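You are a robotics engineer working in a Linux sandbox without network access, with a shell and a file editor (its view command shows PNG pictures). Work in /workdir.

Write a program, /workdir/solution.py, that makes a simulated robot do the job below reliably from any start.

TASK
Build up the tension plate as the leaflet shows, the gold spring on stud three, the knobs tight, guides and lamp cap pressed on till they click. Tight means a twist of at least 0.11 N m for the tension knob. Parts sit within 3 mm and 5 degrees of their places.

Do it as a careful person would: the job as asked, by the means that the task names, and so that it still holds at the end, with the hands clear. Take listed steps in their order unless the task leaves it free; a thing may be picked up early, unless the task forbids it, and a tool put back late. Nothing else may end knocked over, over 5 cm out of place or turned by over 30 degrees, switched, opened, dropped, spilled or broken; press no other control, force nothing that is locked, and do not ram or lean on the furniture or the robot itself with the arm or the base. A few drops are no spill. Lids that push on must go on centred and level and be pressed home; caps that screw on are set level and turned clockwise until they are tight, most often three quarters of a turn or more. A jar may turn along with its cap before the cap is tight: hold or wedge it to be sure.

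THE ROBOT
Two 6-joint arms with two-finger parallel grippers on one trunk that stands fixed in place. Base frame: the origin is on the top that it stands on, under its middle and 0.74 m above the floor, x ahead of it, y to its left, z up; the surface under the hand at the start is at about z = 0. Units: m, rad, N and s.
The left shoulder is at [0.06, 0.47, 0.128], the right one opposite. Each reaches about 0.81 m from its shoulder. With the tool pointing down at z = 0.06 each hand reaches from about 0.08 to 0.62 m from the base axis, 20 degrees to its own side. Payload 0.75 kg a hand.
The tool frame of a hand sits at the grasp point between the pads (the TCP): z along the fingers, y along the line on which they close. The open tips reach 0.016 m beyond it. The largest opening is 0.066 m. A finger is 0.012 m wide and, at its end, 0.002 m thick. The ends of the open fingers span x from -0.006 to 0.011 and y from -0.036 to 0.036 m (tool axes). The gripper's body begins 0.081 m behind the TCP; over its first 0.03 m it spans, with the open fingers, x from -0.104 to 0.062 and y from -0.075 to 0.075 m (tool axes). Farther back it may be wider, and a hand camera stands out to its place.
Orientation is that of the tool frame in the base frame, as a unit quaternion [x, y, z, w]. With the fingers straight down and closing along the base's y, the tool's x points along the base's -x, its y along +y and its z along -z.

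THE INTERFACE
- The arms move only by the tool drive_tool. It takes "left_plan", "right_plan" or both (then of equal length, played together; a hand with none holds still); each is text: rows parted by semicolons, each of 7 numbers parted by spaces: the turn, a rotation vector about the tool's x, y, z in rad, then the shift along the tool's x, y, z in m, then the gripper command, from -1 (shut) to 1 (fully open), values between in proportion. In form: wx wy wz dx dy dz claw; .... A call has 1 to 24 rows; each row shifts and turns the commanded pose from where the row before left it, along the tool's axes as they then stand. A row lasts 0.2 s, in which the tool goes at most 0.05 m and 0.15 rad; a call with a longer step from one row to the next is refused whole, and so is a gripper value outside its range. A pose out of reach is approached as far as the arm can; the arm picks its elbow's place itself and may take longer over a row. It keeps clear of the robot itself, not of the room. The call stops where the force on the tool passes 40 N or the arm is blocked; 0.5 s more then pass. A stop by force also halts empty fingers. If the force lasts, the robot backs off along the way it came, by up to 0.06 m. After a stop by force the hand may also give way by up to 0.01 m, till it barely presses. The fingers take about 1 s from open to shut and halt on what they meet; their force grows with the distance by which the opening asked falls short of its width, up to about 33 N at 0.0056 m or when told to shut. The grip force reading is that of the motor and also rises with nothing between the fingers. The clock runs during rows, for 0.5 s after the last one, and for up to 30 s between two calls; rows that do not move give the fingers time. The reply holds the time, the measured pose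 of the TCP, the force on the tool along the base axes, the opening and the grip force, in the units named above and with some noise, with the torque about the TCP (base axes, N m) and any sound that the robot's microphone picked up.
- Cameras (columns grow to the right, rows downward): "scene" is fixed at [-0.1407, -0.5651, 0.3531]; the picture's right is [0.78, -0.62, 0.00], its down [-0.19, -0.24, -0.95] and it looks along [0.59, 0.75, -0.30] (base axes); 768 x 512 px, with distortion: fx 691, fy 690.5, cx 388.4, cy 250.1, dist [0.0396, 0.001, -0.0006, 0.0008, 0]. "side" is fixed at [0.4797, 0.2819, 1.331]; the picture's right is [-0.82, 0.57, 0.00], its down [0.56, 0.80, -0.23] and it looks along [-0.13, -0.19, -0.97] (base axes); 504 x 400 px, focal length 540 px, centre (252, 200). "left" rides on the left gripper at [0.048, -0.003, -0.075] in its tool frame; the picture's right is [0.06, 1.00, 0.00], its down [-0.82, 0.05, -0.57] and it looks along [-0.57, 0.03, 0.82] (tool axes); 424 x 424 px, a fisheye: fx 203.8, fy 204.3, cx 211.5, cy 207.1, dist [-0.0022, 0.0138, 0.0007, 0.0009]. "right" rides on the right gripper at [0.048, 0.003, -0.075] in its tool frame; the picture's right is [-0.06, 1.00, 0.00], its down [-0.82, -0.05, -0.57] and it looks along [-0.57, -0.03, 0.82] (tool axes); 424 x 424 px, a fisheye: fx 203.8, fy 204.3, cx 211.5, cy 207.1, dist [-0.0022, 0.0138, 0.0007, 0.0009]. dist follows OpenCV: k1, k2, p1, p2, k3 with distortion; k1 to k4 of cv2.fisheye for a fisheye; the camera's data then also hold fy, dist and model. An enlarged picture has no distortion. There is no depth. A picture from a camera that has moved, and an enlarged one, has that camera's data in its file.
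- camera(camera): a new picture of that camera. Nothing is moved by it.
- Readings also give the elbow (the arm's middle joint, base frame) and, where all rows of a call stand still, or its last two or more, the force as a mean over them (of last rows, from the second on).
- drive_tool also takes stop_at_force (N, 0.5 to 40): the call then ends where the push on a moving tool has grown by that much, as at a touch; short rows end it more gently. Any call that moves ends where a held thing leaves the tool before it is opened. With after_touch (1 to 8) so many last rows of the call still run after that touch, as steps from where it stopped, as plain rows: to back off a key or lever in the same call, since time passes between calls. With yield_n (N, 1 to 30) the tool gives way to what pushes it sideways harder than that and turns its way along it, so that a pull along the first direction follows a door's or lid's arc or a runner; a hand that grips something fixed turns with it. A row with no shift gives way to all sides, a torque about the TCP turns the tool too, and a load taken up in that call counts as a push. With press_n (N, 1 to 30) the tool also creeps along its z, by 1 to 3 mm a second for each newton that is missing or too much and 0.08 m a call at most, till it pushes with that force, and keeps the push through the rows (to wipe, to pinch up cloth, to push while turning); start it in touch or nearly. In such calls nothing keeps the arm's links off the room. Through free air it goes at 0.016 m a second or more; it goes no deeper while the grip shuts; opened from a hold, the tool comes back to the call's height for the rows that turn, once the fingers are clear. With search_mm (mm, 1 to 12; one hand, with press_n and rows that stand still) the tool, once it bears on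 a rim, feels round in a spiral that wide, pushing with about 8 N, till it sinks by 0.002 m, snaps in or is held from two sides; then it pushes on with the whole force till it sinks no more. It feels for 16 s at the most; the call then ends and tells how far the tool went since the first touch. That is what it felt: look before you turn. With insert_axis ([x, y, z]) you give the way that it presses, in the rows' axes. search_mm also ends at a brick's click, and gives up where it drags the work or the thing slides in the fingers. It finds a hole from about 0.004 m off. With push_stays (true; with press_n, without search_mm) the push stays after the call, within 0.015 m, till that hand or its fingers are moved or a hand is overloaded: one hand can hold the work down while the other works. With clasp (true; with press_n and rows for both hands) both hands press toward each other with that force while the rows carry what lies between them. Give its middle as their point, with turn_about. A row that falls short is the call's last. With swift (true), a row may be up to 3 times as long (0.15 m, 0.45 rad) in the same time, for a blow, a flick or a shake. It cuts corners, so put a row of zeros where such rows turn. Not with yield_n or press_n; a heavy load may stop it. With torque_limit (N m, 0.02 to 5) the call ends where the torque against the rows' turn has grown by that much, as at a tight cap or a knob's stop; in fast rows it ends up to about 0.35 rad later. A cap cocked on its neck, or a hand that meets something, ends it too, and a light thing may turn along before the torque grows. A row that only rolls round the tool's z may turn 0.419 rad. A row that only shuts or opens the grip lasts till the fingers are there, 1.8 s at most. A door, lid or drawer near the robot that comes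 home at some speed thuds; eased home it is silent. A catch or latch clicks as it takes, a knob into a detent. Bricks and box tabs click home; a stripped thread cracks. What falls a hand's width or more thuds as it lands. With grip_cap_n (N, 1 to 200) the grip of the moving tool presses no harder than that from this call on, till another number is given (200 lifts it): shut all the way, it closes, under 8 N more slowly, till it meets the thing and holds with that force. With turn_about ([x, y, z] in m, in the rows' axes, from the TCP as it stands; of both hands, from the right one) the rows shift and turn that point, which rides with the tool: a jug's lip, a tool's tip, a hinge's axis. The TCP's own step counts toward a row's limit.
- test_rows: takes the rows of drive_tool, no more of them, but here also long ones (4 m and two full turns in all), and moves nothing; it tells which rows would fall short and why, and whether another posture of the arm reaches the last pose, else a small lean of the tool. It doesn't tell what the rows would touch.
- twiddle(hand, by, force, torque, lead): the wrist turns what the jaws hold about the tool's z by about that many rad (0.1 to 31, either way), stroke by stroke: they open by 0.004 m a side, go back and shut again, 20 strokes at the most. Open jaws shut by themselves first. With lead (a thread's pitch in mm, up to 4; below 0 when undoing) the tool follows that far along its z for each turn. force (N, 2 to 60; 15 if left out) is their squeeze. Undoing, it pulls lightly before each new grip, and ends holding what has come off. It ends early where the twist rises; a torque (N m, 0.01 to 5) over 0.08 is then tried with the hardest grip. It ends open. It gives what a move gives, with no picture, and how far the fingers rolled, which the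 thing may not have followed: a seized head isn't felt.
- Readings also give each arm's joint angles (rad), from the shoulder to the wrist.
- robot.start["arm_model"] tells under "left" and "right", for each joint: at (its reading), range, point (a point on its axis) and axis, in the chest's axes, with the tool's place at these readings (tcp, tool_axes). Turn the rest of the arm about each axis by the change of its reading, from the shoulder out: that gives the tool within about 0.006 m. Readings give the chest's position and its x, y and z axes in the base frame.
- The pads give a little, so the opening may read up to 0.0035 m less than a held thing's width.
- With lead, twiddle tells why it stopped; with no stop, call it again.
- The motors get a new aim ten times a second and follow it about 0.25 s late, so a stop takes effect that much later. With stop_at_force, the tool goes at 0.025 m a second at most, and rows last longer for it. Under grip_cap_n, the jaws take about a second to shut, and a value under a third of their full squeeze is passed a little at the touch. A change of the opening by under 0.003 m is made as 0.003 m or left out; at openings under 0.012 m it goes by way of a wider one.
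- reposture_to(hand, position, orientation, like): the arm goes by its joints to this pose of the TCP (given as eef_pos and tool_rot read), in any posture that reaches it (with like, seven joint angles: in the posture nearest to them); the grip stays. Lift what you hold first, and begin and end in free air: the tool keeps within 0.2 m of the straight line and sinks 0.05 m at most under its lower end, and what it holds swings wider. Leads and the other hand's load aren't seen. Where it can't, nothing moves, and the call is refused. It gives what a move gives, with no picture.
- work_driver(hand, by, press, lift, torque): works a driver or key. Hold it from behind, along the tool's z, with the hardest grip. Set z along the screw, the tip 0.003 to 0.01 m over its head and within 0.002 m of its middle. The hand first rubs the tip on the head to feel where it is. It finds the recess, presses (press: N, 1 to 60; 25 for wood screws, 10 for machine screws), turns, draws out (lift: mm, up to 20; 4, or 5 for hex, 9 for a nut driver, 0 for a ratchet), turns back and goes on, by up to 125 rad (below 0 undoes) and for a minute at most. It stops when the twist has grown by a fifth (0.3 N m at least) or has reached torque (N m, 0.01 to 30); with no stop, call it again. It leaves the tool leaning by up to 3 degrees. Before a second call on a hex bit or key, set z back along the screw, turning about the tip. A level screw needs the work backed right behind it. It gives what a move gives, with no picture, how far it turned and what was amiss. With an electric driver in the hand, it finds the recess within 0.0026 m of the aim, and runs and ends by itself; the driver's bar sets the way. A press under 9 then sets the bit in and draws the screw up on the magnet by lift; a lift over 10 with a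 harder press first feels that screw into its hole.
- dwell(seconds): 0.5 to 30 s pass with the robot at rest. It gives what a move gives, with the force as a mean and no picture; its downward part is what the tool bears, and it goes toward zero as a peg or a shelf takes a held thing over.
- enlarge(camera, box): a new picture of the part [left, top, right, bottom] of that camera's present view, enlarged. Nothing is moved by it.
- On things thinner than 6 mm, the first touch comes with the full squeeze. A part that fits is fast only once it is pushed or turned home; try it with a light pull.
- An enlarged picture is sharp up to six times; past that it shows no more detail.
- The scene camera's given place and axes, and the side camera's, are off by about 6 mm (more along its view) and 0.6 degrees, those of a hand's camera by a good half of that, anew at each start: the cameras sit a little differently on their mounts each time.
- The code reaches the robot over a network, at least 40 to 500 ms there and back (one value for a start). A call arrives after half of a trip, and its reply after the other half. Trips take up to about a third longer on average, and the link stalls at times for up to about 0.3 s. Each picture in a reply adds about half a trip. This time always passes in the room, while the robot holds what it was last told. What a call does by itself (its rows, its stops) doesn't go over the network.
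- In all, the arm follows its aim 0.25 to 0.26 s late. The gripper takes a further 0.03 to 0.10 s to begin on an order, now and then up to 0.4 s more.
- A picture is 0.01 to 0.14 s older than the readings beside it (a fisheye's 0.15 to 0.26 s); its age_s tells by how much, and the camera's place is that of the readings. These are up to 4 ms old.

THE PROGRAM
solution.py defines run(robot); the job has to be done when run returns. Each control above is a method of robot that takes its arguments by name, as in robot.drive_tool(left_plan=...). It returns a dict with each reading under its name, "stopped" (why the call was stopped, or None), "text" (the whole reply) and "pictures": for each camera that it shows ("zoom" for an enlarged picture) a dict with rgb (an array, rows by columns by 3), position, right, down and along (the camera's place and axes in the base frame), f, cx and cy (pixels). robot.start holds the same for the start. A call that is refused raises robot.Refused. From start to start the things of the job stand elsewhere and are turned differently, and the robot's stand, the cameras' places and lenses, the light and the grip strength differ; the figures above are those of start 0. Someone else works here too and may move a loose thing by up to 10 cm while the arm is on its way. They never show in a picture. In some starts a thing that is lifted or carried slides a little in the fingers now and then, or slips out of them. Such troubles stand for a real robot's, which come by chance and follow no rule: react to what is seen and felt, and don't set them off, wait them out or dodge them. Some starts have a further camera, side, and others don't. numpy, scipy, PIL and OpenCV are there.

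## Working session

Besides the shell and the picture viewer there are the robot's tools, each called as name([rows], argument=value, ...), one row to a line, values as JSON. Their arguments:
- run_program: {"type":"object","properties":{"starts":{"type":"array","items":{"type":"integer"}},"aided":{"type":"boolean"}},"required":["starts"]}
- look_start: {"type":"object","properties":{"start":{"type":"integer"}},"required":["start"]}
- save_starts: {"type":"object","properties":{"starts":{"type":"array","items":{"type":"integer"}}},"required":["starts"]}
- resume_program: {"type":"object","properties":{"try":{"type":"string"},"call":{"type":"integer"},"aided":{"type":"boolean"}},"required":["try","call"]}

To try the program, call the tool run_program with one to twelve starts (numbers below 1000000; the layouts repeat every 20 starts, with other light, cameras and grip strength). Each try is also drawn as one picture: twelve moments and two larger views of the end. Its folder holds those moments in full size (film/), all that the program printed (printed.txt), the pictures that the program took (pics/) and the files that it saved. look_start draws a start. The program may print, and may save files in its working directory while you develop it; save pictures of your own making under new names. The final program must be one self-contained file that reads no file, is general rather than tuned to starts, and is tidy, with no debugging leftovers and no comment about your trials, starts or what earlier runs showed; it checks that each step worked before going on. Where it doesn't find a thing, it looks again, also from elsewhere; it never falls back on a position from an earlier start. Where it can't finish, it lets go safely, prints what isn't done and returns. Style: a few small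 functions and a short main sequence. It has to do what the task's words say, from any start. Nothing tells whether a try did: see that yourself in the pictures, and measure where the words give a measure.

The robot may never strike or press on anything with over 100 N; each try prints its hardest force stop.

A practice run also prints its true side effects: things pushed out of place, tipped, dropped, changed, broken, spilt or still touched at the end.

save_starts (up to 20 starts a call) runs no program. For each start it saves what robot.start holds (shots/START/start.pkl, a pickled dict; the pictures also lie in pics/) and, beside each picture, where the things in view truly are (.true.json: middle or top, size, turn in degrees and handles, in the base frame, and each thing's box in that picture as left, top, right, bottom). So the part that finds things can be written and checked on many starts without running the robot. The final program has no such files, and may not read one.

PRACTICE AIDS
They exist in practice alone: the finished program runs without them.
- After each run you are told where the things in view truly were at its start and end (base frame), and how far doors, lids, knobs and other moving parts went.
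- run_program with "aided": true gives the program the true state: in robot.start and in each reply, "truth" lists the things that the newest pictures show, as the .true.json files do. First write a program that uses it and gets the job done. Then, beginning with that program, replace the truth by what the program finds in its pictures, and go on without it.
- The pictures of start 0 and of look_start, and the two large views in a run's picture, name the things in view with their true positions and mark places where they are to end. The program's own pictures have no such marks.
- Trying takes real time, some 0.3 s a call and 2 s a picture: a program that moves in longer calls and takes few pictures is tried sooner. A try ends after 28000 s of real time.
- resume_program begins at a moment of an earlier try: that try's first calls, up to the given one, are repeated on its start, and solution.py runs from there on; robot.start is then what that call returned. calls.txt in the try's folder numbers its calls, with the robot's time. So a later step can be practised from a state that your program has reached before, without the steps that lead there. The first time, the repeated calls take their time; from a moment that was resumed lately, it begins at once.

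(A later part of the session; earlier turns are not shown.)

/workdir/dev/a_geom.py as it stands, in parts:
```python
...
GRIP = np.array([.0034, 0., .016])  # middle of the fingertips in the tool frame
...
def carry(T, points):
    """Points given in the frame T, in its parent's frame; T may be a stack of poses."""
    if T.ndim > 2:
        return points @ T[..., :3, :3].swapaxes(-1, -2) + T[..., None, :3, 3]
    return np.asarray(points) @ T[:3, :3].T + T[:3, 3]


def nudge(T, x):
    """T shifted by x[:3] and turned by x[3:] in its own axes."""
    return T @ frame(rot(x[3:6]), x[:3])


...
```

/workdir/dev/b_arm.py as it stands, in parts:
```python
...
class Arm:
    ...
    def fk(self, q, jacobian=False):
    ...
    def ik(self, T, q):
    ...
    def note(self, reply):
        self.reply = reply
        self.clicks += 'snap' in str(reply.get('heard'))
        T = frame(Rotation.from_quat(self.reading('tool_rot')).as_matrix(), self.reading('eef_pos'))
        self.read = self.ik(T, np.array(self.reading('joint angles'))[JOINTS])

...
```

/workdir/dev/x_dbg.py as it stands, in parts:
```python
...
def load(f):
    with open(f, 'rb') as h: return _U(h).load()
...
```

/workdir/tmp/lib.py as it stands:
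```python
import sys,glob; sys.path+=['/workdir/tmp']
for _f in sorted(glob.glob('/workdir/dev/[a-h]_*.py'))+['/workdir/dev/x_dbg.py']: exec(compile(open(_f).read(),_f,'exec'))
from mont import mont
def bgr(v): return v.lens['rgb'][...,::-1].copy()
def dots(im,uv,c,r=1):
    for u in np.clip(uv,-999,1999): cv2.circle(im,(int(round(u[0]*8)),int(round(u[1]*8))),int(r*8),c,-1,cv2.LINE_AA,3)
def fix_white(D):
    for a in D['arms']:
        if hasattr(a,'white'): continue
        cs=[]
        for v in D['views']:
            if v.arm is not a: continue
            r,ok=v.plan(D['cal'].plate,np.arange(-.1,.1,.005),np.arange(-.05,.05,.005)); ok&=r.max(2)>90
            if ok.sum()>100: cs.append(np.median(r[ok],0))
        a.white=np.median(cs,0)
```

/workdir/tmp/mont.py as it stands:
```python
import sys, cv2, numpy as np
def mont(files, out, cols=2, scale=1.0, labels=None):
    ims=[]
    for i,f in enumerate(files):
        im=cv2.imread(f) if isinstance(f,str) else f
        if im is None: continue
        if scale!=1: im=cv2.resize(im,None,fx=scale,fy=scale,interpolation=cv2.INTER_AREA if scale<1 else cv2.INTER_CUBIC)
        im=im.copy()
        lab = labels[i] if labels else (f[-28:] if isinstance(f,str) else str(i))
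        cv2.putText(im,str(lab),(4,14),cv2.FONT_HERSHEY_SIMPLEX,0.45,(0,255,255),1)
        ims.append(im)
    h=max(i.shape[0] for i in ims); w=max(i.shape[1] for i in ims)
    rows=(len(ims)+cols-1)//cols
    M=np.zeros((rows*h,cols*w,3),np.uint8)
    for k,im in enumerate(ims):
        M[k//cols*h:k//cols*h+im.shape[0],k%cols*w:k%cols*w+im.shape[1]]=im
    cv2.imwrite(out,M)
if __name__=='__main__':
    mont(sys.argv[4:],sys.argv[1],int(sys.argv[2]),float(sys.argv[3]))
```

View /workdir/tmp/o.png

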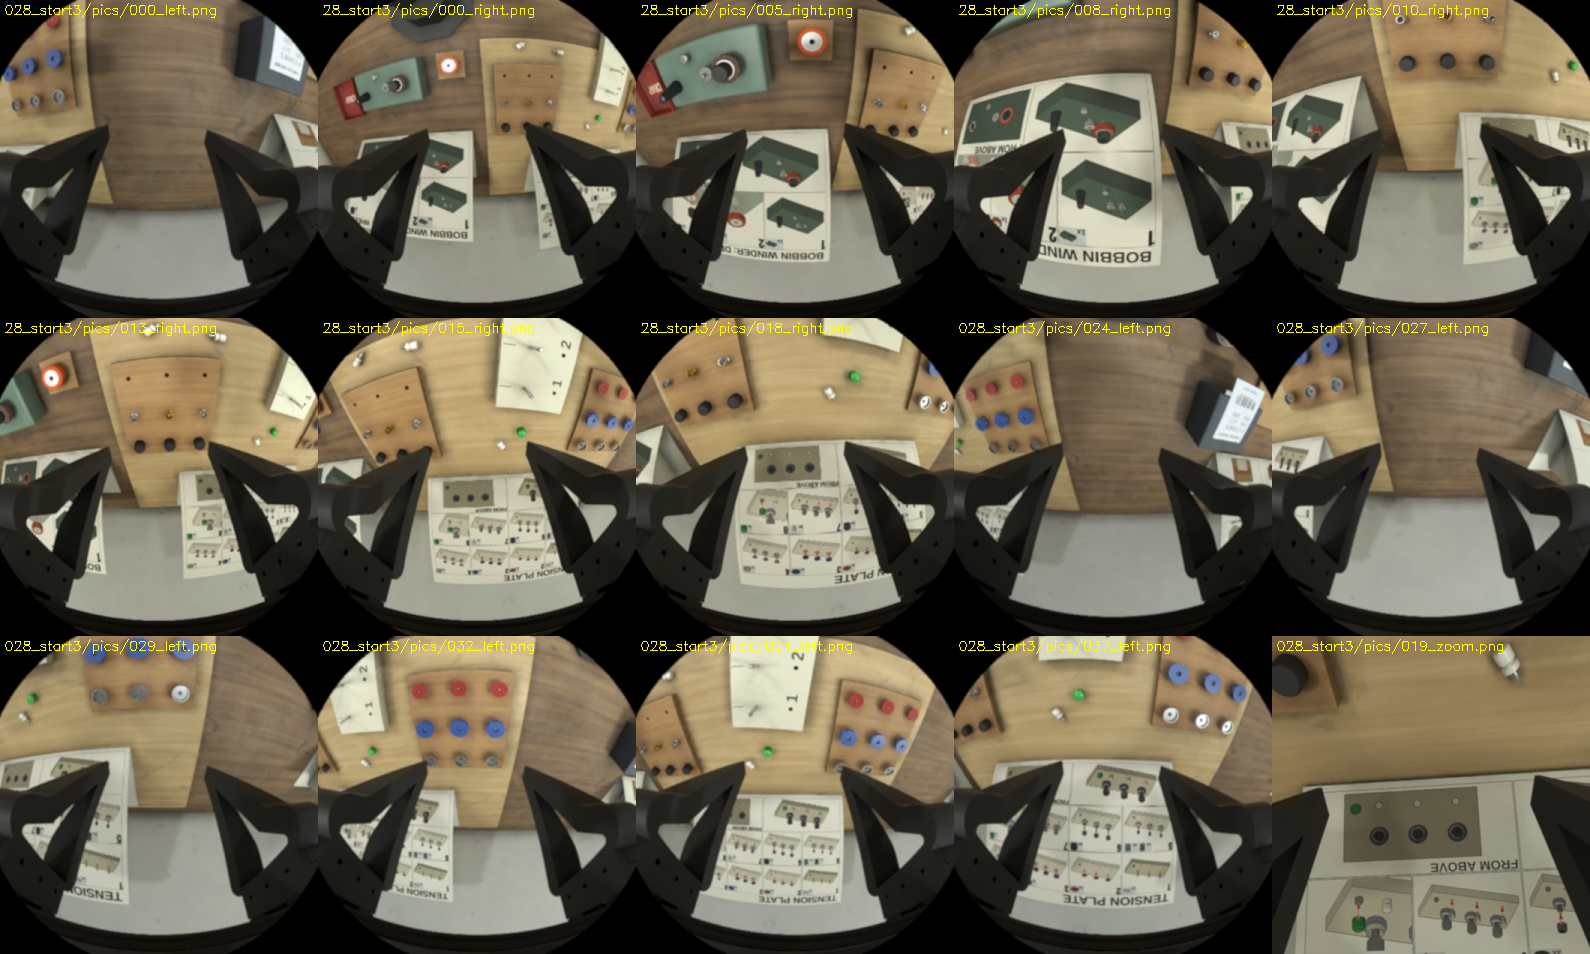

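```bash
cd /workdir && ls runs/028_start7/pics | grep png | head -24 | tr '\n' ' '; ls runs/028_start0/pics | grep png | tr '\n' ' '; python3 tmp/mont.py tmp/o.png 4 0.9 $(ls runs/028_start7/pics/0[0-2][0-9]_right.png | grep -v 000_ | tail -4) runs/028_start7/pics/000_scene.png $(ls runs/028_start0/pics/*zoom.png) ; cat runs/028_start7/dbg.txt 2>/dev/null | head -70; cat runs/028_start7/printed.txt | head -70
```

```text
000_left.png 000_right.png 000_scene.png 000_side.png 006_right.png 009_right.png 011_right.png 014_right.png 016_right.png 019_right.png 020_zoom.png 025_left.png 028_left.png 030_left.png 033_left.png 035_left.png 038_left.png 039_zoom.png 042_zoom.png 046_zoom.png 050_zoom.png 056_zoom.png 060_zoom.png 064_zoom.png 000_left.png 000_right.png 000_scene.png 000_side.png 006_right.png 008_right.png 011_right.png 013_right.png 016_right.png 018_right.png 019_zoom.png [102 278] real 178.66025829315186 [('lamp cap', array([247.98, 220.05,  20.  ])), ('thread guide', array([437.43, 164.7 ,  20.  ])), ('thread guide', array([445.87, -33.29,  20.  ]))] 18
[108 295] measured thread guide spot [437.43 164.7   20.  ] foot [430.86 151.47  12.99] axis [0.6  0.8  0.02] [0.17 0.66]
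[108 295]  route inf left -90 right -180 least 2.1
[112 309]  relay 12 9.1 left 90 [-0.5   0.87  0.    0.24  0.01  0.01]
[116 323]   grasp left lean 0 stretch 0.499 moved [ 0.14  0.26 -0.08] 0.73
[120 328]    at [ 1.12  0.19 10.58] STOP
[123 332]    load thread guide [ 0.79  0.04 14.62] change [-0.18  0.04  0.04 -0.58  0.58  0.  ] 0.69 0.0044
[126 339]    load thread guide [ 0.89  0.04 14.75] change [-0.13 -0.    0.1   0.34  0.79 -0.  ] 0.77 0.0044
[127 343]    touch [242.47   9.94  11.68] [0.8, -1.7, 0.0] STOP
[128 345]    touch [242.57   9.74  11.68] [0.5, 0.2, 0.2] STOP
[134 354] measured thread guide spot [235.8   21.36  11.64] foot [242.48   9.6   11.04] axis [-0.51  0.86  0.03] [0.16 0.65]
[134 354]  route 2.1 right -90 left 10 least 2.1
[139 372]   grasp right lean 0 stretch 0.525 moved [-0.87 -2.24 -0.44] 0.7
[144 378]    at [-0.55 -0.27  0.56] False
[147 382]    load thread guide [ 4.62 -0.03 13.88] change [-0.26 -0.03  0.13 -0.4  -0.49 -0.  ] 0.54 0.0044
[150 390]    load thread guide [ 4.64 -0.08 13.91] change [ 0.03 -0.05 -0.02  0.58  0.26  0.  ] 0.46 0.0044
[150 390]   meet right [ 0.25 -0.01  0.23] [  44.97   22.16   85.81   73.68   83.24 -104.48] [  75.7     3.79   70.24  -10.77   80.84 -151.72]
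[155 400]    offered [ 0.17 -0.93 -1.4  -0.92  0.47  0.  ] 0.78
[157 406]   grasp left lean 28 stretch 0.502 moved [ 0.08 -0.65 -0.02] 0.62
[162 412]    at [-0.15 -0.07  0.04] False
[168 427]    load thread guide [ 1.87  0.2  29.64] change [-1.02  0.2  -0.6   0.19 -0.04 -0.  ] 0.58 0.0115
[172 442]    plate [-0.45 -0.2  -0.77 -0.42 -1.17 -1.68] [0.09 0.41 0.95 0.92]
[174 443]    plate [ 0.25 -0.08 -0.17 -0.74 -0.36 -0.4 ] [0.16 0.62 0.97 0.95]
[175 443]    load thread guide [ 1.73 -0.16 29.7 ] change [ 0.14 -0.37 -0.08 -0.64 -0.08  0.  ] 0.56 0.0115
[180 450]     gate [ 1.4  -0.13  2.88] tilt [ 0.2  -0.57] [0. 0. 0. 0. 0. 0.] []
[182 452]     in [1.56 0.03 0.31] tilt [ 0.11 -0.5 ] [ 0.5   1.3   0.3  -0.03 -0.1  -0.03] ["stopped in row 3 (left hand): the force on the tool changed by as much as was asked; the commanded pose now lies on the row's line, as far along as the tool got"]
[185 456]    plate [ 0.31  0.07 -0.2  -0.42 -1.3  -0.07] [0.14 0.54 1.   0.89]
[186 456]    load thread guide [ 0.69  0.01 29.79] change [ 1.01  0.17 -0.27  0.14 -1.77  0.  ] 0.61 0.0115
[191 463]     gate [0.97 0.06 4.21] tilt [ 0.17 -0.64] [0. 0. 0. 0. 0. 0.] []
[194 467]     in [ 1.37 -0.18  0.22] tilt [-0.2  -0.37] [-1.2   0.7   0.1  -0.07 -0.02 -0.01] ["stopped in row 3 (left hand): the force on the tool changed by as much as was asked; the commanded pose now lies on the row's line, as far along as the tool got"]
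[197 470]    plate [-0.38  0.   -0.04 -0.53 -0.53  0.56] [0.14 0.54 0.96 0.89]
[198 470]    load thread guide [ 0.39  0.05 30.02] change [ 0.24  0.05 -0.28  0.01 -0.45  0.  ] 0.7 0.0115
[203 477]     gate [0.57 0.29 3.08] tilt [-0.88  0.54] [0. 0. 0. 0. 0. 0.] []
[206 481]     in [ 0.66  0.39 -0.26] tilt [-0.99  0.76] [ 0.1   1.3  -0.6  -0.06 -0.07  0.01] ["stopped in row 3 (left hand): the force on the tool changed by as much as was asked; the commanded pose now lies on the row's line, as far along as the tool got"]
[207 483] TROUBLE not in
[211 492] real 432.6590075492859
[218 510] measured thread guide spot [445.87 -33.29  20.  ] foot [435.88 -35.43  11.06] axis [ 0.99  0.13 -0.02] [0.2  0.68]
[218 510]  route 14.2 right 80 left 0 least 14.2
[222 524]   grasp right lean 18 stretch 0.575 moved [-1.54  0.34  0.83] 0.82
[226 530]    at [ 3.27 -0.19 14.15] STOP
[229 534]    load thread guide [ 0.77  0.84 28.77] change [-0.17  0.84  0.36  0.63 -0.07  0.  ] 0.1 0.0
[229 534] TROUBLE the thread guide is not held properly
[233 544] real 509.1065158843994
[265 609] measured thread guide spot [446.86 -32.05  20.  ] foot [435.26 -32.23  12.29] axis [ 0.99  0.1  -0.01] [0.19 0.68]
[265 609]  route inf left -180 right 35 least inf
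[265 609] TROUBLE the thread guide is out of reach
[269 618] real 555.0361042022705
```

View /workdir/tmp/o.png

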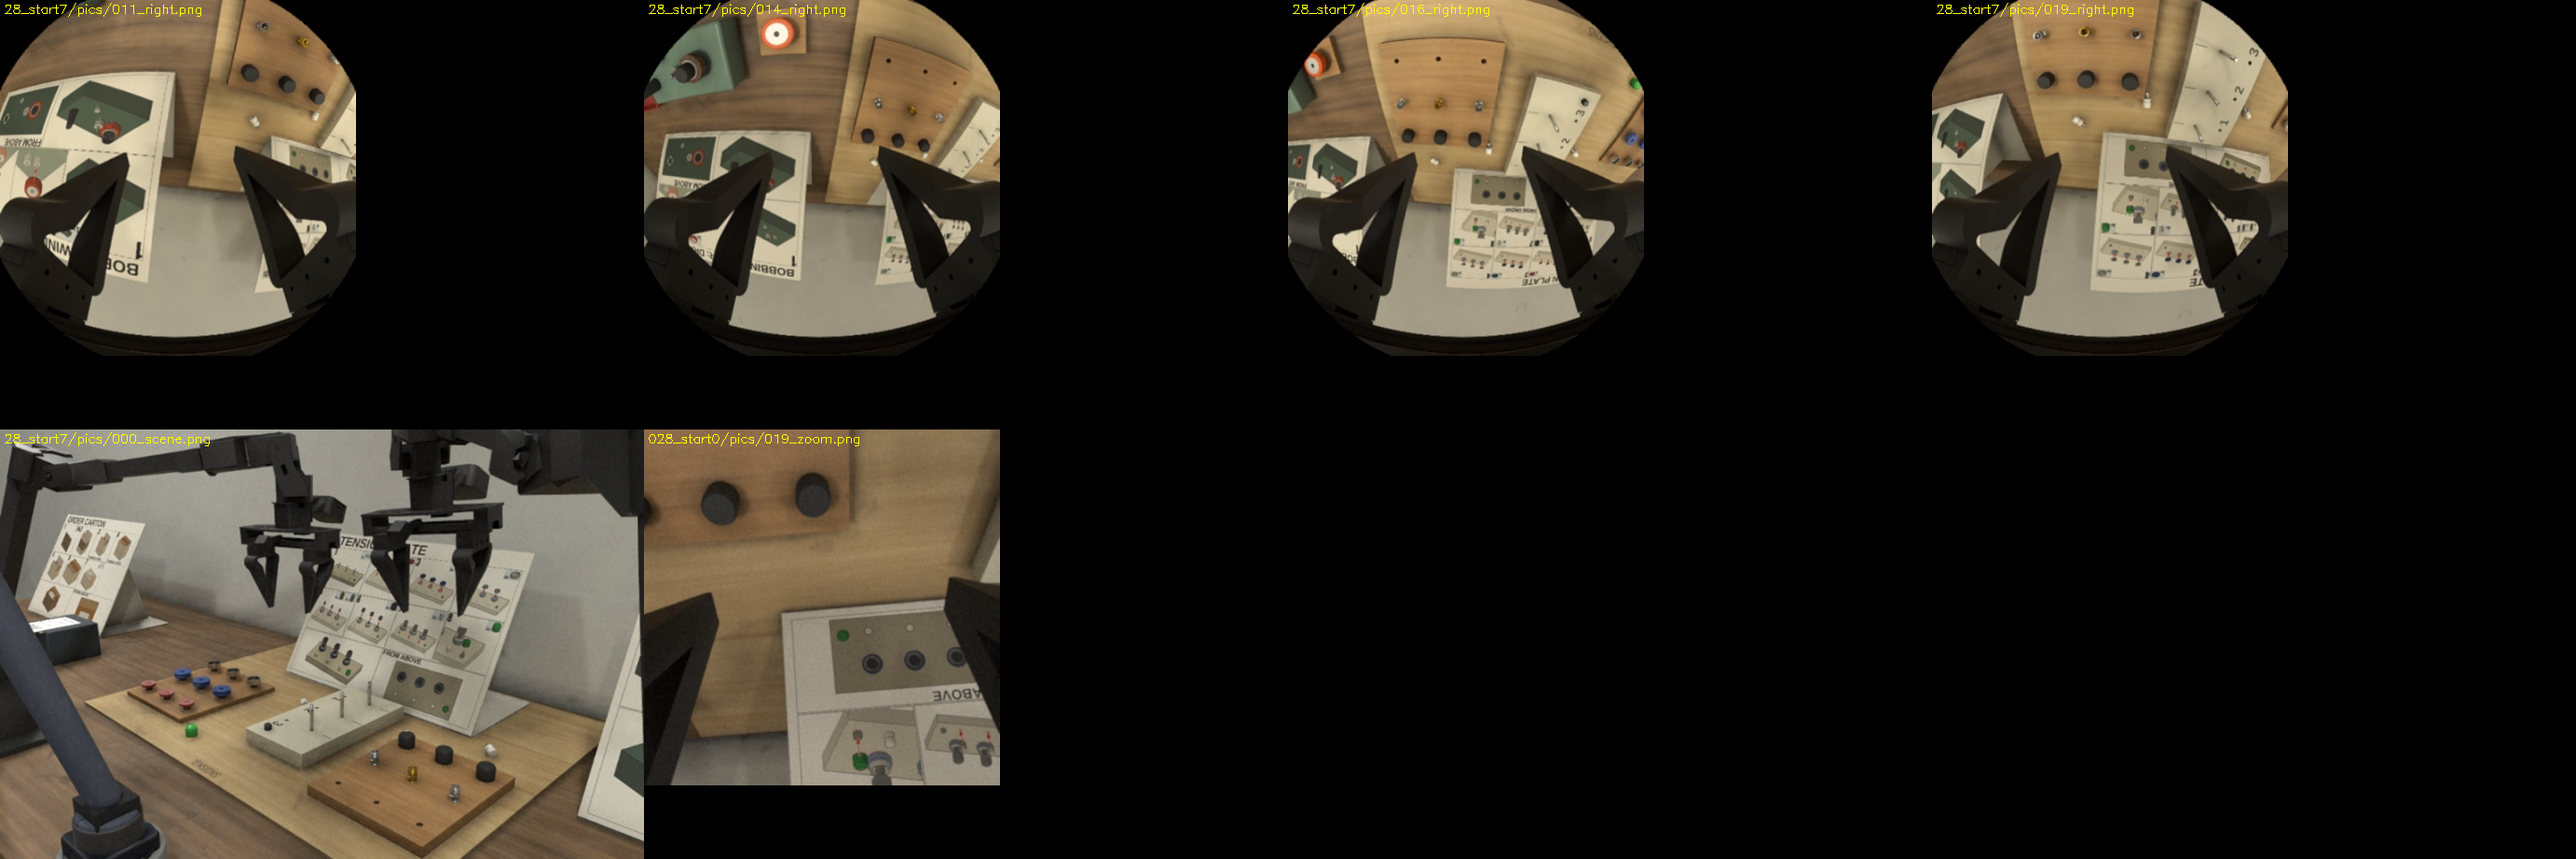

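```bash
cd /workdir && cat > tmp/q1.py <<'E'
exec(open('tmp/lib.py').read())
d=sys.argv[1]; lo,hi=int(sys.argv[2]),int(sys.argv[3]); side=sys.argv[4]
L=pickle.load(open(d+'/log.pkl','rb')); B=load(glob.glob(d+'/state*.pkl')[0]); a=B.arms[side=='right']
C=None; prev=None
for n,name,kw,r in L:
    if name!='drive_tool' or f'{side}_plan' not in kw: continue
    a.note(r); T=a.fk(a.read)
    rows=np.array([[float(x) for x in s.split()] for s in kw[f'{side}_plan'].split(';')])
    if C is None: C=a.home_tool.copy()
    for w in rows: C=nudge(C,np.r_[w[3:6],w[:3]])
    qc=a.ik(C,a.read)
    if lo<=n<=hi: print(n,len(rows),'S' if r['stopped'] else ' ','dcmd',(qc-pq)*1e3,'dq',(a.read-prev)*1e3,'lead',(qc-a.read)*1e3,'tip',carry(a.pose,GRIP)*1e3)
    prev,pq=a.read.copy(),qc
E
python3 tmp/q1.py runs/028_start7 171 206 left | cut -c1-230
```

```text
171 20   dcmd [-158.64  179.15 -165.81   70.3    65.   1527.37] dq [-156.18  181.92 -186.31   69.34   76.87 1538.86] lead [ -0.47  19.89  82.32  -8.95 -81.49  15.72] tip [478.52 108.93  99.15]
173 4   dcmd [  -3.44   38.97   87.82    7.81 -127.47  -14.87] dq [  -0.41   26.37  106.2     2.08 -134.5    -0.53] lead [ -3.5   32.48  63.94  -3.22 -74.46   1.38] tip [478.43 109.55  54.13]
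176 3   dcmd [-1.54  2.29 -4.15  0.08  1.97 -1.44] dq [-0.53  6.84  0.97  2.88 -1.8  -3.38] lead [ -4.52  27.93  58.82  -6.02 -70.69   3.31] tip [477.95 109.58  50.15]
177 3   dcmd [-1.53  3.08 -5.66  0.06  2.68 -1.38] dq [-1.53  0.52 -0.68  2.13 -1.85 -2.21] lead [ -4.51  30.49  53.84  -8.09 -66.16   4.15] tip [478.66 109.55  50.17]
178 3   dcmd [-1.06  2.86 -1.3   0.14 -1.48 -1.21] dq [-0.14  1.22 -1.93 -2.12  0.86  0.53] lead [ -5.44  32.13  54.48  -5.83 -68.5    2.4 ] tip [479.18 109.76  50.07]
179 3   dcmd [-0.31  4.49  2.42  0.25 -6.87 -0.87] dq [ -2.4    6.02   3.62   2.51 -11.55  -3.95] lead [ -3.34  30.6   53.28  -8.09 -63.83   5.48] tip [480.51 109.83  45.99]
180 3   dcmd [ 0.87 -0.53  4.2   0.04 -3.72  0.61] dq [-0.1   0.3  -0.06 -0.12 -2.22 -0.17] lead [ -2.36  29.77  57.53  -7.93 -65.32   6.26] tip [480.93 109.61  45.92]
181 3   dcmd [ 1.02  0.63  8.94  0.22 -9.62  0.28] dq [ 0.05  1.62  1.38 -0.05 -4.98 -0.25] lead [ -1.4   28.78  65.1   -7.66 -69.96   6.79] tip [481.35 109.29  44.75]
182 3 S dcmd [  1.04  -0.3   11.87   0.3  -11.61   0.15] dq [-0.38 -0.75  6.18  0.16 -5.5   0.83] lead [  0.03  29.24  70.79  -7.52 -76.08   6.11] tip [481.08 109.79  43.35]
183 9   dcmd [  0.4  -32.73 -32.06  -5.05  53.84   8.82] dq [ -0.12  -9.7  -32.46  -4.7   54.18   7.62] lead [  0.55   6.22  71.19  -7.86 -76.42   7.3 ] tip [480.25 111.37  57.39]
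184 3   dcmd [ -4.43 -14.15  26.91  15.05 -26.19 -22.57] dq [  0.74 -13.36  14.31  13.91 -23.36 -16.77] lead [ -4.62   5.42  83.79  -6.73 -79.25   1.5 ] tip [479.82 107.73  61.12]
187 3   dcmd [ -1.89   6.06  12.98   0.94 -18.82  -3.7 ] dq [ -2.62   0.87  15.85   2.87 -18.52  -4.98] lead [ -3.89  10.61  80.92  -8.66 -79.55   2.77] tip [480.07 108.8   56.14]
188 3   dcmd [ -0.2    4.87   8.85   0.57 -13.65  -1.48] dq [  0.09  -0.34   5.87  -0.17 -11.49  -0.62] lead [ -4.18  15.81  83.9   -7.92 -81.71   1.91] tip [480.74 108.34  54.83]
189 3   dcmd [ -0.06   3.42  13.94   0.73 -17.29  -1.71] dq [ -0.42  -1.91  15.4    0.32 -17.37  -1.89] lead [ -3.82  21.15  82.44  -7.51 -81.63   2.09] tip [480.51 108.91  51.48]
190 3   dcmd [  0.3    3.24   9.48   0.52 -12.69  -0.91] dq [ -0.42  -0.52  14.37   0.59 -13.76  -1.83] lead [ -3.1   24.9   77.55  -7.58 -80.57   3.01] tip [479.74 109.81  47.57]
191 3   dcmd [ 0.72  3.91  1.77  0.17 -5.71  0.2 ] dq [-0.06  0.96 -0.33 -0.18 -4.61 -0.24] lead [ -2.32  27.84  79.64  -7.23 -81.67   3.45] tip [480.58 109.28  47.33]
192 3   dcmd [  0.82   3.56   8.5    0.46 -12.08  -0.32] dq [ -0.35  -2.25  18.2    0.42 -19.98  -0.4 ] lead [ -1.15  33.65  69.95  -7.19 -73.77   3.54] tip [480.07 110.05  43.38]
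193 3   dcmd [ 1.23  2.6   1.61  0.05 -4.29  0.87] dq [-0.02  1.93 -3.07 -0.05  1.14  0.1 ] lead [  0.09  34.32  74.62  -7.09 -79.19   4.32] tip [480.46 109.74  43.28]
194 3 S dcmd [ 1.31  3.22  5.35  0.25 -8.65  0.53] dq [ 0.58 -0.26  0.82 -0.28 -4.59  0.44] lead [  0.83  37.8   79.16  -6.56 -83.25   4.4 ] tip [480.9  109.1   43.34]
195 9   dcmd [  0.33 -34.46 -29.96  -6.07  53.51   9.71] dq [ -0.62  -8.72 -30.85  -2.82  53.49   4.37] lead [  1.77  12.06  80.04  -9.81 -83.23   9.74] tip [479.83 110.57  56.15]
196 3   dcmd [ -5.39 -12.42  18.63  16.27 -16.65 -15.59] dq [  0.31 -15.33   7.56   9.31 -14.77  -4.  ] lead [ -3.93  14.97  91.12  -2.85 -85.11  -1.86] tip [480.27 107.8   62.9 ]
199 3   dcmd [ -1.69   7.09  16.45   1.45 -23.28  -4.37] dq [ -1.69   1.13  14.76   0.63 -21.62  -3.69] lead [ -3.92  20.94  92.81  -2.03 -86.77  -2.55] tip [481.17 108.35  58.27]
200 3   dcmd [ -0.06   4.76  16.01   1.14 -20.66  -2.41] dq [ -1.21  -1.77  21.06   3.16 -21.14  -4.22] lead [ -2.78  27.47  87.75  -4.05 -86.28  -0.73] tip [480.22 109.43  53.2 ]
201 3   dcmd [  0.25   4.33   6.14   0.56 -10.45  -0.94] dq [  0.69   0.53   8.15  -2.08 -10.77   2.15] lead [ -3.22  31.27  85.75  -1.41 -85.96  -3.83] tip [480.17 109.62  50.62]
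202 3   dcmd [ 0.43  4.16  4.18  0.43 -8.34 -0.51] dq [-1.08 -0.85  3.31  2.23 -8.4  -2.41] lead [ -1.71  36.27  86.62  -3.21 -85.9   -1.92] tip [481.03 109.26  50.41]
203 3   dcmd [  0.75   4.25  10.63   0.79 -14.88  -0.95] dq [  0.17  -0.24  14.56   0.52 -16.43   0.17] lead [ -1.13  40.76  82.69  -2.93 -84.35  -3.04] tip [480.38 109.74  46.44]
204 3   dcmd [ 0.65  3.43  4.89  0.43 -8.34 -0.29] dq [ -0.54  -0.46   6.85   0.26 -10.28  -1.46] lead [  0.07  44.65  80.74  -2.77 -82.41  -1.88] tip [480.74 109.91  44.89]
205 3   dcmd [ 1.18  3.04  5.61  0.38 -8.72  0.22] dq [-0.84  0.71  4.72  2.61 -7.38 -2.48] lead [  2.09  46.99  81.63  -5.   -83.75   0.82] tip [480.86 109.88  43.32]
206 3 S dcmd [ 1.25  2.53  6.27  0.39 -8.87  0.27] dq [ 0.53  0.35 -0.16 -0.3   1.65  3.5 ] lead [  2.81  49.16  88.06  -4.31 -94.26  -2.41] tip [480.45 109.9   43.09]
```

```bash
cd /workdir && cat > tmp/q1.py <<'E'
exec(open('tmp/lib.py').read())
d=sys.argv[1]; lo,hi=int(sys.argv[2]),int(sys.argv[3]); side=sys.argv[4]
L=pickle.load(open(d+'/log.pkl','rb')); B=load(glob.glob(d+'/state*.pkl')[0]); a=B.arms[side=='right']
np.set_printoptions(precision=1)
C=None; prev=None
for n,name,kw,r in L:
    if name!='drive_tool' or f'{side}_plan' not in kw: continue
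    rows=np.array([[float(x) for x in s.split()] for s in kw[f'{side}_plan'].split(';')])
    C=a.fk(a.read); prev=a.read.copy()
    a.note(r)
    for w in rows: C=nudge(C,np.r_[w[3:6],w[:3]])
    qc=a.ik(C,a.read)
    if n==lo: tot=0
    if lo<=n<=hi:
        tot=tot+qc-a.read
        print(n,len(rows),'S' if r['stopped'] else ' ','dcmd',(qc-prev)*1e3,'dq',(a.read-prev)*1e3,'lead',tot*1e3,'tip',carry(a.pose,GRIP)*1e3)
E
python3 tmp/q1.py runs/028_start7 173 206 left | cut -c1-230
```

```text
173 4   dcmd [  -2.8   27.1  106.7    7.4 -134.4  -15.3] dq [  -0.4   26.4  106.2    2.1 -134.5   -0.5] lead [ -2.4   0.7   0.5   5.4   0.1 -14.8] tip [478.4 109.5  54.1]
176 3   dcmd [-1.5  2.5 -4.4  0.1  2.  -1.4] dq [-0.5  6.8  1.   2.9 -1.8 -3.4] lead [ -3.4  -3.7  -4.8   2.6   4.  -12.8] tip [477.9 109.6  50.1]
177 3   dcmd [-1.5  3.3 -5.9  0.1  2.8 -1.3] dq [-1.5  0.5 -0.7  2.1 -1.8 -2.2] lead [ -3.3  -0.9 -10.1   0.6   8.6 -11.9] tip [478.7 109.5  50.2]
178 3   dcmd [-1.   2.7 -1.1  0.2 -1.6 -1.2] dq [-0.1  1.2 -1.9 -2.1  0.9  0.5] lead [ -4.2   0.6  -9.2   2.8   6.1 -13.7] tip [479.2 109.8  50.1]
179 3   dcmd [-0.3  3.9  3.4  0.2 -7.2 -0.9] dq [ -2.4   6.    3.6   2.5 -11.5  -3.9] lead [ -2.1  -1.5  -9.4   0.5  10.4 -10.6] tip [480.5 109.8  46. ]
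180 3   dcmd [ 0.9 -0.8  4.6  0.  -3.9  0.6] dq [-0.1  0.3 -0.1 -0.1 -2.2 -0.2] lead [-1.1 -2.6 -4.8  0.7  8.8 -9.9] tip [480.9 109.6  45.9]
181 3   dcmd [  1.   -0.1  10.1   0.2 -10.    0.2] dq [ 0.   1.6  1.4 -0.1 -5.  -0.2] lead [-0.1 -4.4  4.   0.9  3.8 -9.4] tip [481.4 109.3  44.7]
182 3 S dcmd [  1.1  -1.3  13.3   0.3 -12.1   0.1] dq [-0.4 -0.8  6.2  0.2 -5.5  0.8] lead [  1.3  -4.9  11.1   1.   -2.8 -10.2] tip [481.1 109.8  43.3]
183 9   dcmd [ -0.  -26.8 -41.3  -4.7  57.1   8.7] dq [ -0.1  -9.7 -32.5  -4.7  54.2   7.6] lead [  1.4 -21.9   2.2   1.    0.1  -9. ] tip [480.2 111.4  57.4]
184 3   dcmd [ -4.5 -15.1  28.4  14.7 -26.6 -21.6] dq [  0.7 -13.4  14.3  13.9 -23.4 -16.8] lead [ -3.8 -23.7  16.3   1.8  -3.1 -13.9] tip [479.8 107.7  61.1]
187 3   dcmd [ -1.8   4.3  15.6   0.9 -19.7  -3.7] dq [ -2.6   0.9  15.8   2.9 -18.5  -5. ] lead [ -2.9 -20.2  16.1  -0.2  -4.3 -12.6] tip [480.1 108.8  56.1]
188 3   dcmd [ -0.1   3.6  10.8   0.5 -14.3  -1.5] dq [  0.1  -0.3   5.9  -0.2 -11.5  -0.6] lead [ -3.1 -16.3  21.    0.5  -7.1 -13.5] tip [480.7 108.3  54.8]
189 3   dcmd [  0.    1.8  16.4   0.7 -18.1  -1.8] dq [ -0.4  -1.9  15.4   0.3 -17.4  -1.9] lead [ -2.7 -12.6  22.    0.8  -7.9 -13.4] tip [480.5 108.9  51.5]
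190 3   dcmd [  0.4   2.   11.3   0.5 -13.3  -1. ] dq [ -0.4  -0.5  14.4   0.6 -13.8  -1.8] lead [ -1.9 -10.   18.9   0.7  -7.4 -12.5] tip [479.7 109.8  47.6]
191 3   dcmd [ 0.8  3.4  2.6  0.1 -6.   0.2] dq [-0.1  1.  -0.3 -0.2 -4.6 -0.2] lead [ -1.1  -7.6  21.8   1.   -8.8 -12.1] tip [480.6 109.3  47.3]
192 3   dcmd [  0.9   2.4  10.2   0.4 -12.6  -0.4] dq [ -0.3  -2.2  18.2   0.4 -20.   -0.4] lead [  0.1  -2.9  13.8   1.   -1.4 -12.1] tip [480.1 110.   43.4]
193 3   dcmd [ 1.3  2.2  2.2  0.  -4.5  0.9] dq [-0.   1.9 -3.1 -0.   1.1  0.1] lead [  1.4  -2.6  19.    1.   -7.1 -11.3] tip [480.5 109.7  43.3]
194 3 S dcmd [ 1.3  2.4  6.5  0.2 -9.   0.5] dq [ 0.6 -0.3  0.8 -0.3 -4.6  0.4] lead [  2.2   0.   24.7   1.5 -11.5 -11.3] tip [480.9 109.1  43.3]
195 9   dcmd [ -0.1 -28.2 -39.3  -5.6  56.6   9.5] dq [ -0.6  -8.7 -30.8  -2.8  53.5   4.4] lead [  2.7 -19.5  16.3  -1.3  -8.4  -6.2] tip [479.8 110.6  56.2]
196 3   dcmd [ -5.4 -12.8  19.3  15.8 -16.7 -14.3] dq [  0.3 -15.3   7.6   9.3 -14.8  -4. ] lead [ -3.  -17.   28.    5.2 -10.3 -16.5] tip [480.3 107.8  62.9]
199 3   dcmd [ -1.6   4.9  19.8   1.3 -24.3  -4.3] dq [ -1.7   1.1  14.8   0.6 -21.6  -3.7] lead [ -2.9 -13.2  33.    5.9 -13.  -17.1] tip [481.2 108.3  58.3]
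200 3   dcmd [ -0.    2.7  19.    1.  -21.6  -2.4] dq [ -1.2  -1.8  21.1   3.2 -21.1  -4.2] lead [ -1.7  -8.7  30.9   3.7 -13.5 -15.3] tip [480.2 109.4  53.2]
201 3   dcmd [  0.3   3.3   7.6   0.5 -10.9  -0.9] dq [  0.7   0.5   8.1  -2.1 -10.8   2.2] lead [ -2.1  -5.9  30.3   6.3 -13.6 -18.4] tip [480.2 109.6  50.6]
202 3   dcmd [ 0.5  3.3  5.4  0.3 -8.7 -0.5] dq [-1.1 -0.8  3.3  2.2 -8.4 -2.4] lead [ -0.6  -1.7  32.4   4.4 -13.9 -16.5] tip [481.  109.3  50.4]
203 3   dcmd [  0.8   2.8  12.7   0.6 -15.5  -0.9] dq [  0.2  -0.2  14.6   0.5 -16.4   0.2] lead [  0.    1.3  30.5   4.5 -13.  -17.6] tip [480.4 109.7  46.4]
204 3   dcmd [ 0.7  2.6  6.   0.3 -8.7 -0.3] dq [ -0.5  -0.5   6.8   0.3 -10.3  -1.5] lead [  1.3   4.4  29.7   4.6 -11.4 -16.4] tip [480.7 109.9  44.9]
205 3   dcmd [ 1.2  2.2  6.8  0.3 -9.1  0.2] dq [-0.8  0.7  4.7  2.6 -7.4 -2.5] lead [  3.3   6.   31.7   2.2 -13.1 -13.7] tip [480.9 109.9  43.3]
206 3 S dcmd [ 1.3  1.7  7.5  0.3 -9.2  0.3] dq [ 0.5  0.4 -0.2 -0.3  1.6  3.5] lead [  4.1   7.3  39.4   2.8 -24.  -17. ] tip [480.4 109.9  43.1]
```

```bash
cd /workdir && cat dev/exp6.py dev/exp7.py dev/exp8.py dev/exp9.py | cut -c1-220
```

```text
def lower(arm,point,goal,heights,gain=.7,**kw):
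    out=[]
    for h in heights:
        miss=goal+UP*h/1000-carry(arm.pose,point); miss[2]=min(miss[2],0)
        if h==0 and miss[2]>-.0004: break
        st=arm.shift(miss*[gain,gain,1],rows=2,**kw); out.append((carry(arm.pose,point)-goal)*1e3)
        if st: print('stopped',st); break
    print('   lower',' '.join(f'({x:.1f} {y:.1f} {z:.1f})' for x,y,z in out))
def roll(a,by,step=.4,sink=0,hold=2,**kw):
    n=int(abs(by)/step)+1
    return a.drive([np.r_[0,0,by/n,0,0,sink/n]]*n,hold,**kw)
def knob(a,p,tag):
    v=a.look(box(p,.022)); T,C,sh=place_part(v,KNOB,p,[UP],.005); T,C,sh=fit_part(v,KNOB,T,spread(.003,(.03,.03,1e-4)),(.6,.4,.3,.3))
    print(tag,'knob foot',T[:3,3]*1e3,'tilt',np.degrees(T[:2,2]),round(sh,2),'in hand',(inv(a.pose)@T)[:3,3]*1e3,[ (t['centre'],t['yaw']) for t in a.robot.log[-1][3].get('truth',[]) if 'knob' in t['name'] or 'plate' in t
    return T
def mom(a,tag): print('  ',tag,'q6 %.2f'%a.read[5],'tcp',a.pose[:3,3]*1e3,'M',a.reading('moment'),'F',a.reading('ft_force'),a.reading('opening'),(a.reply['stopped'] or '')[:90],[l for l in a.reply['text'].split('\n') if 
def run(robot):
    robot=Counting(robot); D=load('/workdir/runs/014_start19/state267.pkl')
    for a in D['arms']: a.robot=robot
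    a=D['arms'][0]; plate=D['cal'].plate
    T=knob(a,carry(a.pose,[.005,0,.008]),'start'); mom(a,'start')
    a.set_jaws(.036); mom(a,'open')
    T=knob(a,carry(T,KNOB.middle),'free'); a.shift(UP*.025,rows=3)
    for k in range(9):
        yaw0=np.arctan2(*a.pose[1::-1,0])
        roll(a,a.read[5]-2.8)
        goal=T[:3,3]+UP*.006
        if k==0 or flat_distance(carry(a.pose,[0,0,.016]),goal)>.0012 or abs(carry(a.pose,GRIP)[2]-goal[2])>.003:
            if k: a.shift(UP*.015,rows=2)
            lower(a,np.array([0,0,.016]),goal,[12,8,5,3,1,0,0])
        a.set_jaws(0,12); mom(a,'shut')
        for j in range(4):
            st=roll(a,1.35,.3,.0002,torque_limit=.12); mom(a,'rolled')
            if st: break
        if st:
            save(D,f'state{robot.n}.pkl')
            for lim in (.12,.12):
                st=roll(a,.6,.05,torque_limit=lim); mom(a,'more')
        a.set_jaws(.036); mom(a,'open')
        T=knob(a,carry(T,KNOB.middle),f'stroke {k}')
        if st: break
    a.shift(UP*.03,rows=3); v=a.look(); T,Cv,sides=fit_plate(v,plate); print('plate moved',gap(plate,v.eye@T)*1e3)
    pickle.dump(robot.log,open('log.pkl','wb'))

def tr(a,names):
    r=a.robot.camera(camera='scene'); r2=a.robot.camera(camera='left'); return [(t['centre'],t['yaw']) for t in r2['truth'] if any(n in t['name'] for n in names) and abs(t['centre'][1]-.15)<.06]
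def run(robot):
    robot=Counting(robot); D=load('/workdir/runs/015_start19/state117.pkl')
    for a in D['arms']: a.robot=robot
    a=D['arms'][0]; plate=D['cal'].plate
    a.set_jaws(0,200); mom(a,'shut'); print(tr(a,['knob','plate']))
    for k in range(26):
        roll(a,.02,hold=3,); mom(a,'step'); print('      ',tr(a,['knob','plate']),a.reading('grasp_force'))
    a.set_jaws(.036); mom(a,'open');print('      ',tr(a,['knob','plate']))
def cycle(a,ru,fix,rows,hold):
    aim=a.read+a.lead
    qs=[aim,aim-ru/2+fix/2,aim-ru+fix,aim-ru+fix]+[aim+fix-ru*t for t in rows]
    P=[a.fk(q) for q in qs]
    return a.drive([np.roll(gap(x,y),3) for x,y in zip(P,P[1:])],hold)
def run(robot):
    robot=Counting(robot); D=load('/workdir/runs/013_start19/state82.pkl'); fix_white(D)
    for a in D['arms']: a.robot=robot
    rng=np.random.default_rng(1); a=D['arms'][0]
    for d in (.40,.52,.575):
        az=.8; r=np.sqrt(d*d-(.11+.216-.128)**2)
        p=a.shoulder*[1,1,0]+[r*np.cos(az),-a.sign*r*np.sin(az),.11]
        T=hanging(p,rng.uniform(-1.5,1.5))@frame(p=-GRIP)
        ru=a.run_up(T,-UP*.022)*[1,1,1,1.4,1,0]; a.move(raised(T,.04),T)
        for name,rows,hold in (('fast',(.5,0),2),('mid',(.75,.5,.25,0),2),('ease',(.6,.3,.12,.03,0),2),('slow',np.linspace(.9,0,10),2)):
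            out=[]
            for k in range(7):
                F,J=a.fk(a.q,True); miss=p-carry(F,GRIP)
                fix=np.zeros(6) if k>1 else np.linalg.solve(J,np.r_[miss,0,0,0])
                cycle(a,ru,fix,rows,hold); out.append((carry(a.pose,GRIP)-p)*1e3@rot(-UP*az))
            out=np.array(out); print(d,name,' '.join('(%.1f %.1f %.1f)'%tuple(m) for m in out),'sd',out[1:].std(0))
    pickle.dump(robot.log,open('log.pkl','wb'))
def xpress(bench, arm, step):
    top = carry(bench.plate, step.site + UP * (step.foot + step.kind.height))
    T = bench.easiest(arm, frame(p=top) @ SPINS @ PITCHES[:, None] @ frame(p=-GRIP))
    arm.claw = -1; arm.travel(raised(T, .035)); arm.set_jaws(0); refit_plate(bench, arm)
    top = carry(bench.plate, step.site + UP * (step.foot + step.kind.height))
    arm.close_in(GRIP, top, (20, 14, 10, 8), 10); say(arm, 'over')
    arm.close_in(GRIP, top, (6, 4, 2, 0, -2), 5); say(arm, 'touch'); print(top * 1e3)
    for f in (10, 20, 30):
        arm.drive([], hold=12, press_n=f); say(arm, f'press {f}')
    
    arm.withdraw(UP * .05); arm.set_jaws(.04); inspect(bench, arm, step)
def run(robot):
    robot = _R[0] = Counting(robot); robot.n = 82; t0 = time.time()
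    bench = old_bench(robot, '/workdir/runs/013_start19/state82.pkl')
    try:
        for step in STEPS[-2:-4:-1]:
            arm = fetch(bench, step); keep(bench); print('real', time.time() - t0, time.process_time())
            insert(bench, arm, step); keep(bench)
            for f in (12, 18, 24, 30):
                arm.drive([], hold=8, press_n=f, insert_axis=(-arm.pose[2, :3]).tolist()); say(arm, f'press {f}')
                if arm.reply.get('heard'): break
            arm.drive([], hold=8, press_n=1, insert_axis=(-arm.pose[2, :3]).tolist()); say(arm, 'unload')
            release(arm, step.kind); inspect(bench, arm, step); keep(bench); print('real', time.time() - t0, time.process_time())
    finally:
        dump(robot)
```

```bash
cd /workdir && for d in runs/01[0-2]_start6 runs/01[4-9]_start19 runs/02[0-7]_start19; do echo $d $(grep -c . $d/printed.txt) $(grep -l -i 'torque_limit' $d/calls.txt) $(tail -1 $d/calls.txt | cut -c1-60); done; head -c 1500 runs/028_start7/calls.txt
```

```text
runs/010_start6 0 357 545.4 s drive_tool
runs/011_start6 0 560 822.0 s drive_tool
runs/012_start6 0 187 259.3 s drive_tool
runs/014_start19 77 424 1071.6 s enlarge
runs/015_start19 68 472 1022.3 s camera
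runs/016_start19 56 550 1088.9 s camera
runs/017_start19 20 235 527.7 s drive_tool
runs/018_start19 12 170 499.9 s drive_tool
runs/019_start19 18 86 249.0 s enlarge
runs/020_start19 61 156 386.0 s enlarge
runs/021_start19 62 260 582.2 s enlarge
runs/022_start19 99 335 834.6 s enlarge
runs/023_start19 85 310 698.4 s enlarge
runs/024_start19 18 199 460.4 s camera
runs/025_start19 13 204 467.9 s camera
runs/026_start19 15 126 337.6 s enlarge
runs/027_start19 40 153 395.9 s drive_tool
1 5.4 s drive_tool
2 10.5 s drive_tool
3 13.3 s drive_tool
4 13.5 s camera
5 16.4 s drive_tool
6 16.5 s camera
7 20.2 s drive_tool
8 20.4 s camera
9 23.7 s drive_tool
10 23.8 s camera
11 27.7 s drive_tool
12 27.9 s camera
13 30.8 s drive_tool
14 30.9 s camera
15 31.1 s enlarge
16 36.3 s drive_tool
17 37.7 s drive_tool
18 40.4 s drive_tool
19 40.5 s camera
20 43.4 s drive_tool
21 43.6 s camera
22 47.3 s drive_tool
23 47.4 s camera
24 50.5 s drive_tool
25 50.6 s camera
26 54.4 s drive_tool
27 54.5 s camera
28 57.4 s drive_tool
29 57.5 s camera
30 57.7 s enlarge
31 63.5 s drive_tool
32 63.7 s enlarge
33 69.1 s drive_tool
34 74.0 s drive_tool
35 74.1 s enlarge
36 79.8 s drive_tool
37 83.8 s drive_tool
38 84.0 s enlarge
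39 89.5 s drive_tool
40 94.6 s drive_tool
41 97.3 s drive_tool
42 97.4 s enlarge
43 102.9 s drive_tool
44 106.1 s drive_tool
45 106.3 s enlarge
46 111.8 s drive_tool
47 113.4 s drive_tool
48 113.5 s enlarge
49 119.2 s drive_tool
50 122.5 s drive_tool
51 122.6 s enlarge
52 128.1 s drive_tool
53 130.7 s drive_tool
54 130.9 s enlarge
55 135.5 s drive_tool
56 141.7 s drive_tool
57 144.0 s drive_tool
58 144.1 s enlarge
59 149.6 s drive_tool
60 154.4 s drive_tool
61 154.5 s enlarge
62 160.0 s drive_tool
63 165.0 s drive_tool
64 169.2 s drive_tool
65 169.4 s enlarge
66 172.6 s drive_tool
67 172.7 s enlarge
68 178.2 s drive_tool
69 183.4 s drive_tool
70 184.7 s drive_tool
71 184.8 s enlarge
72 190.4 s drive_tool
73 194.6 s drive_tool
74 194.8 s enlarge
75 197.3 s drive_too
```

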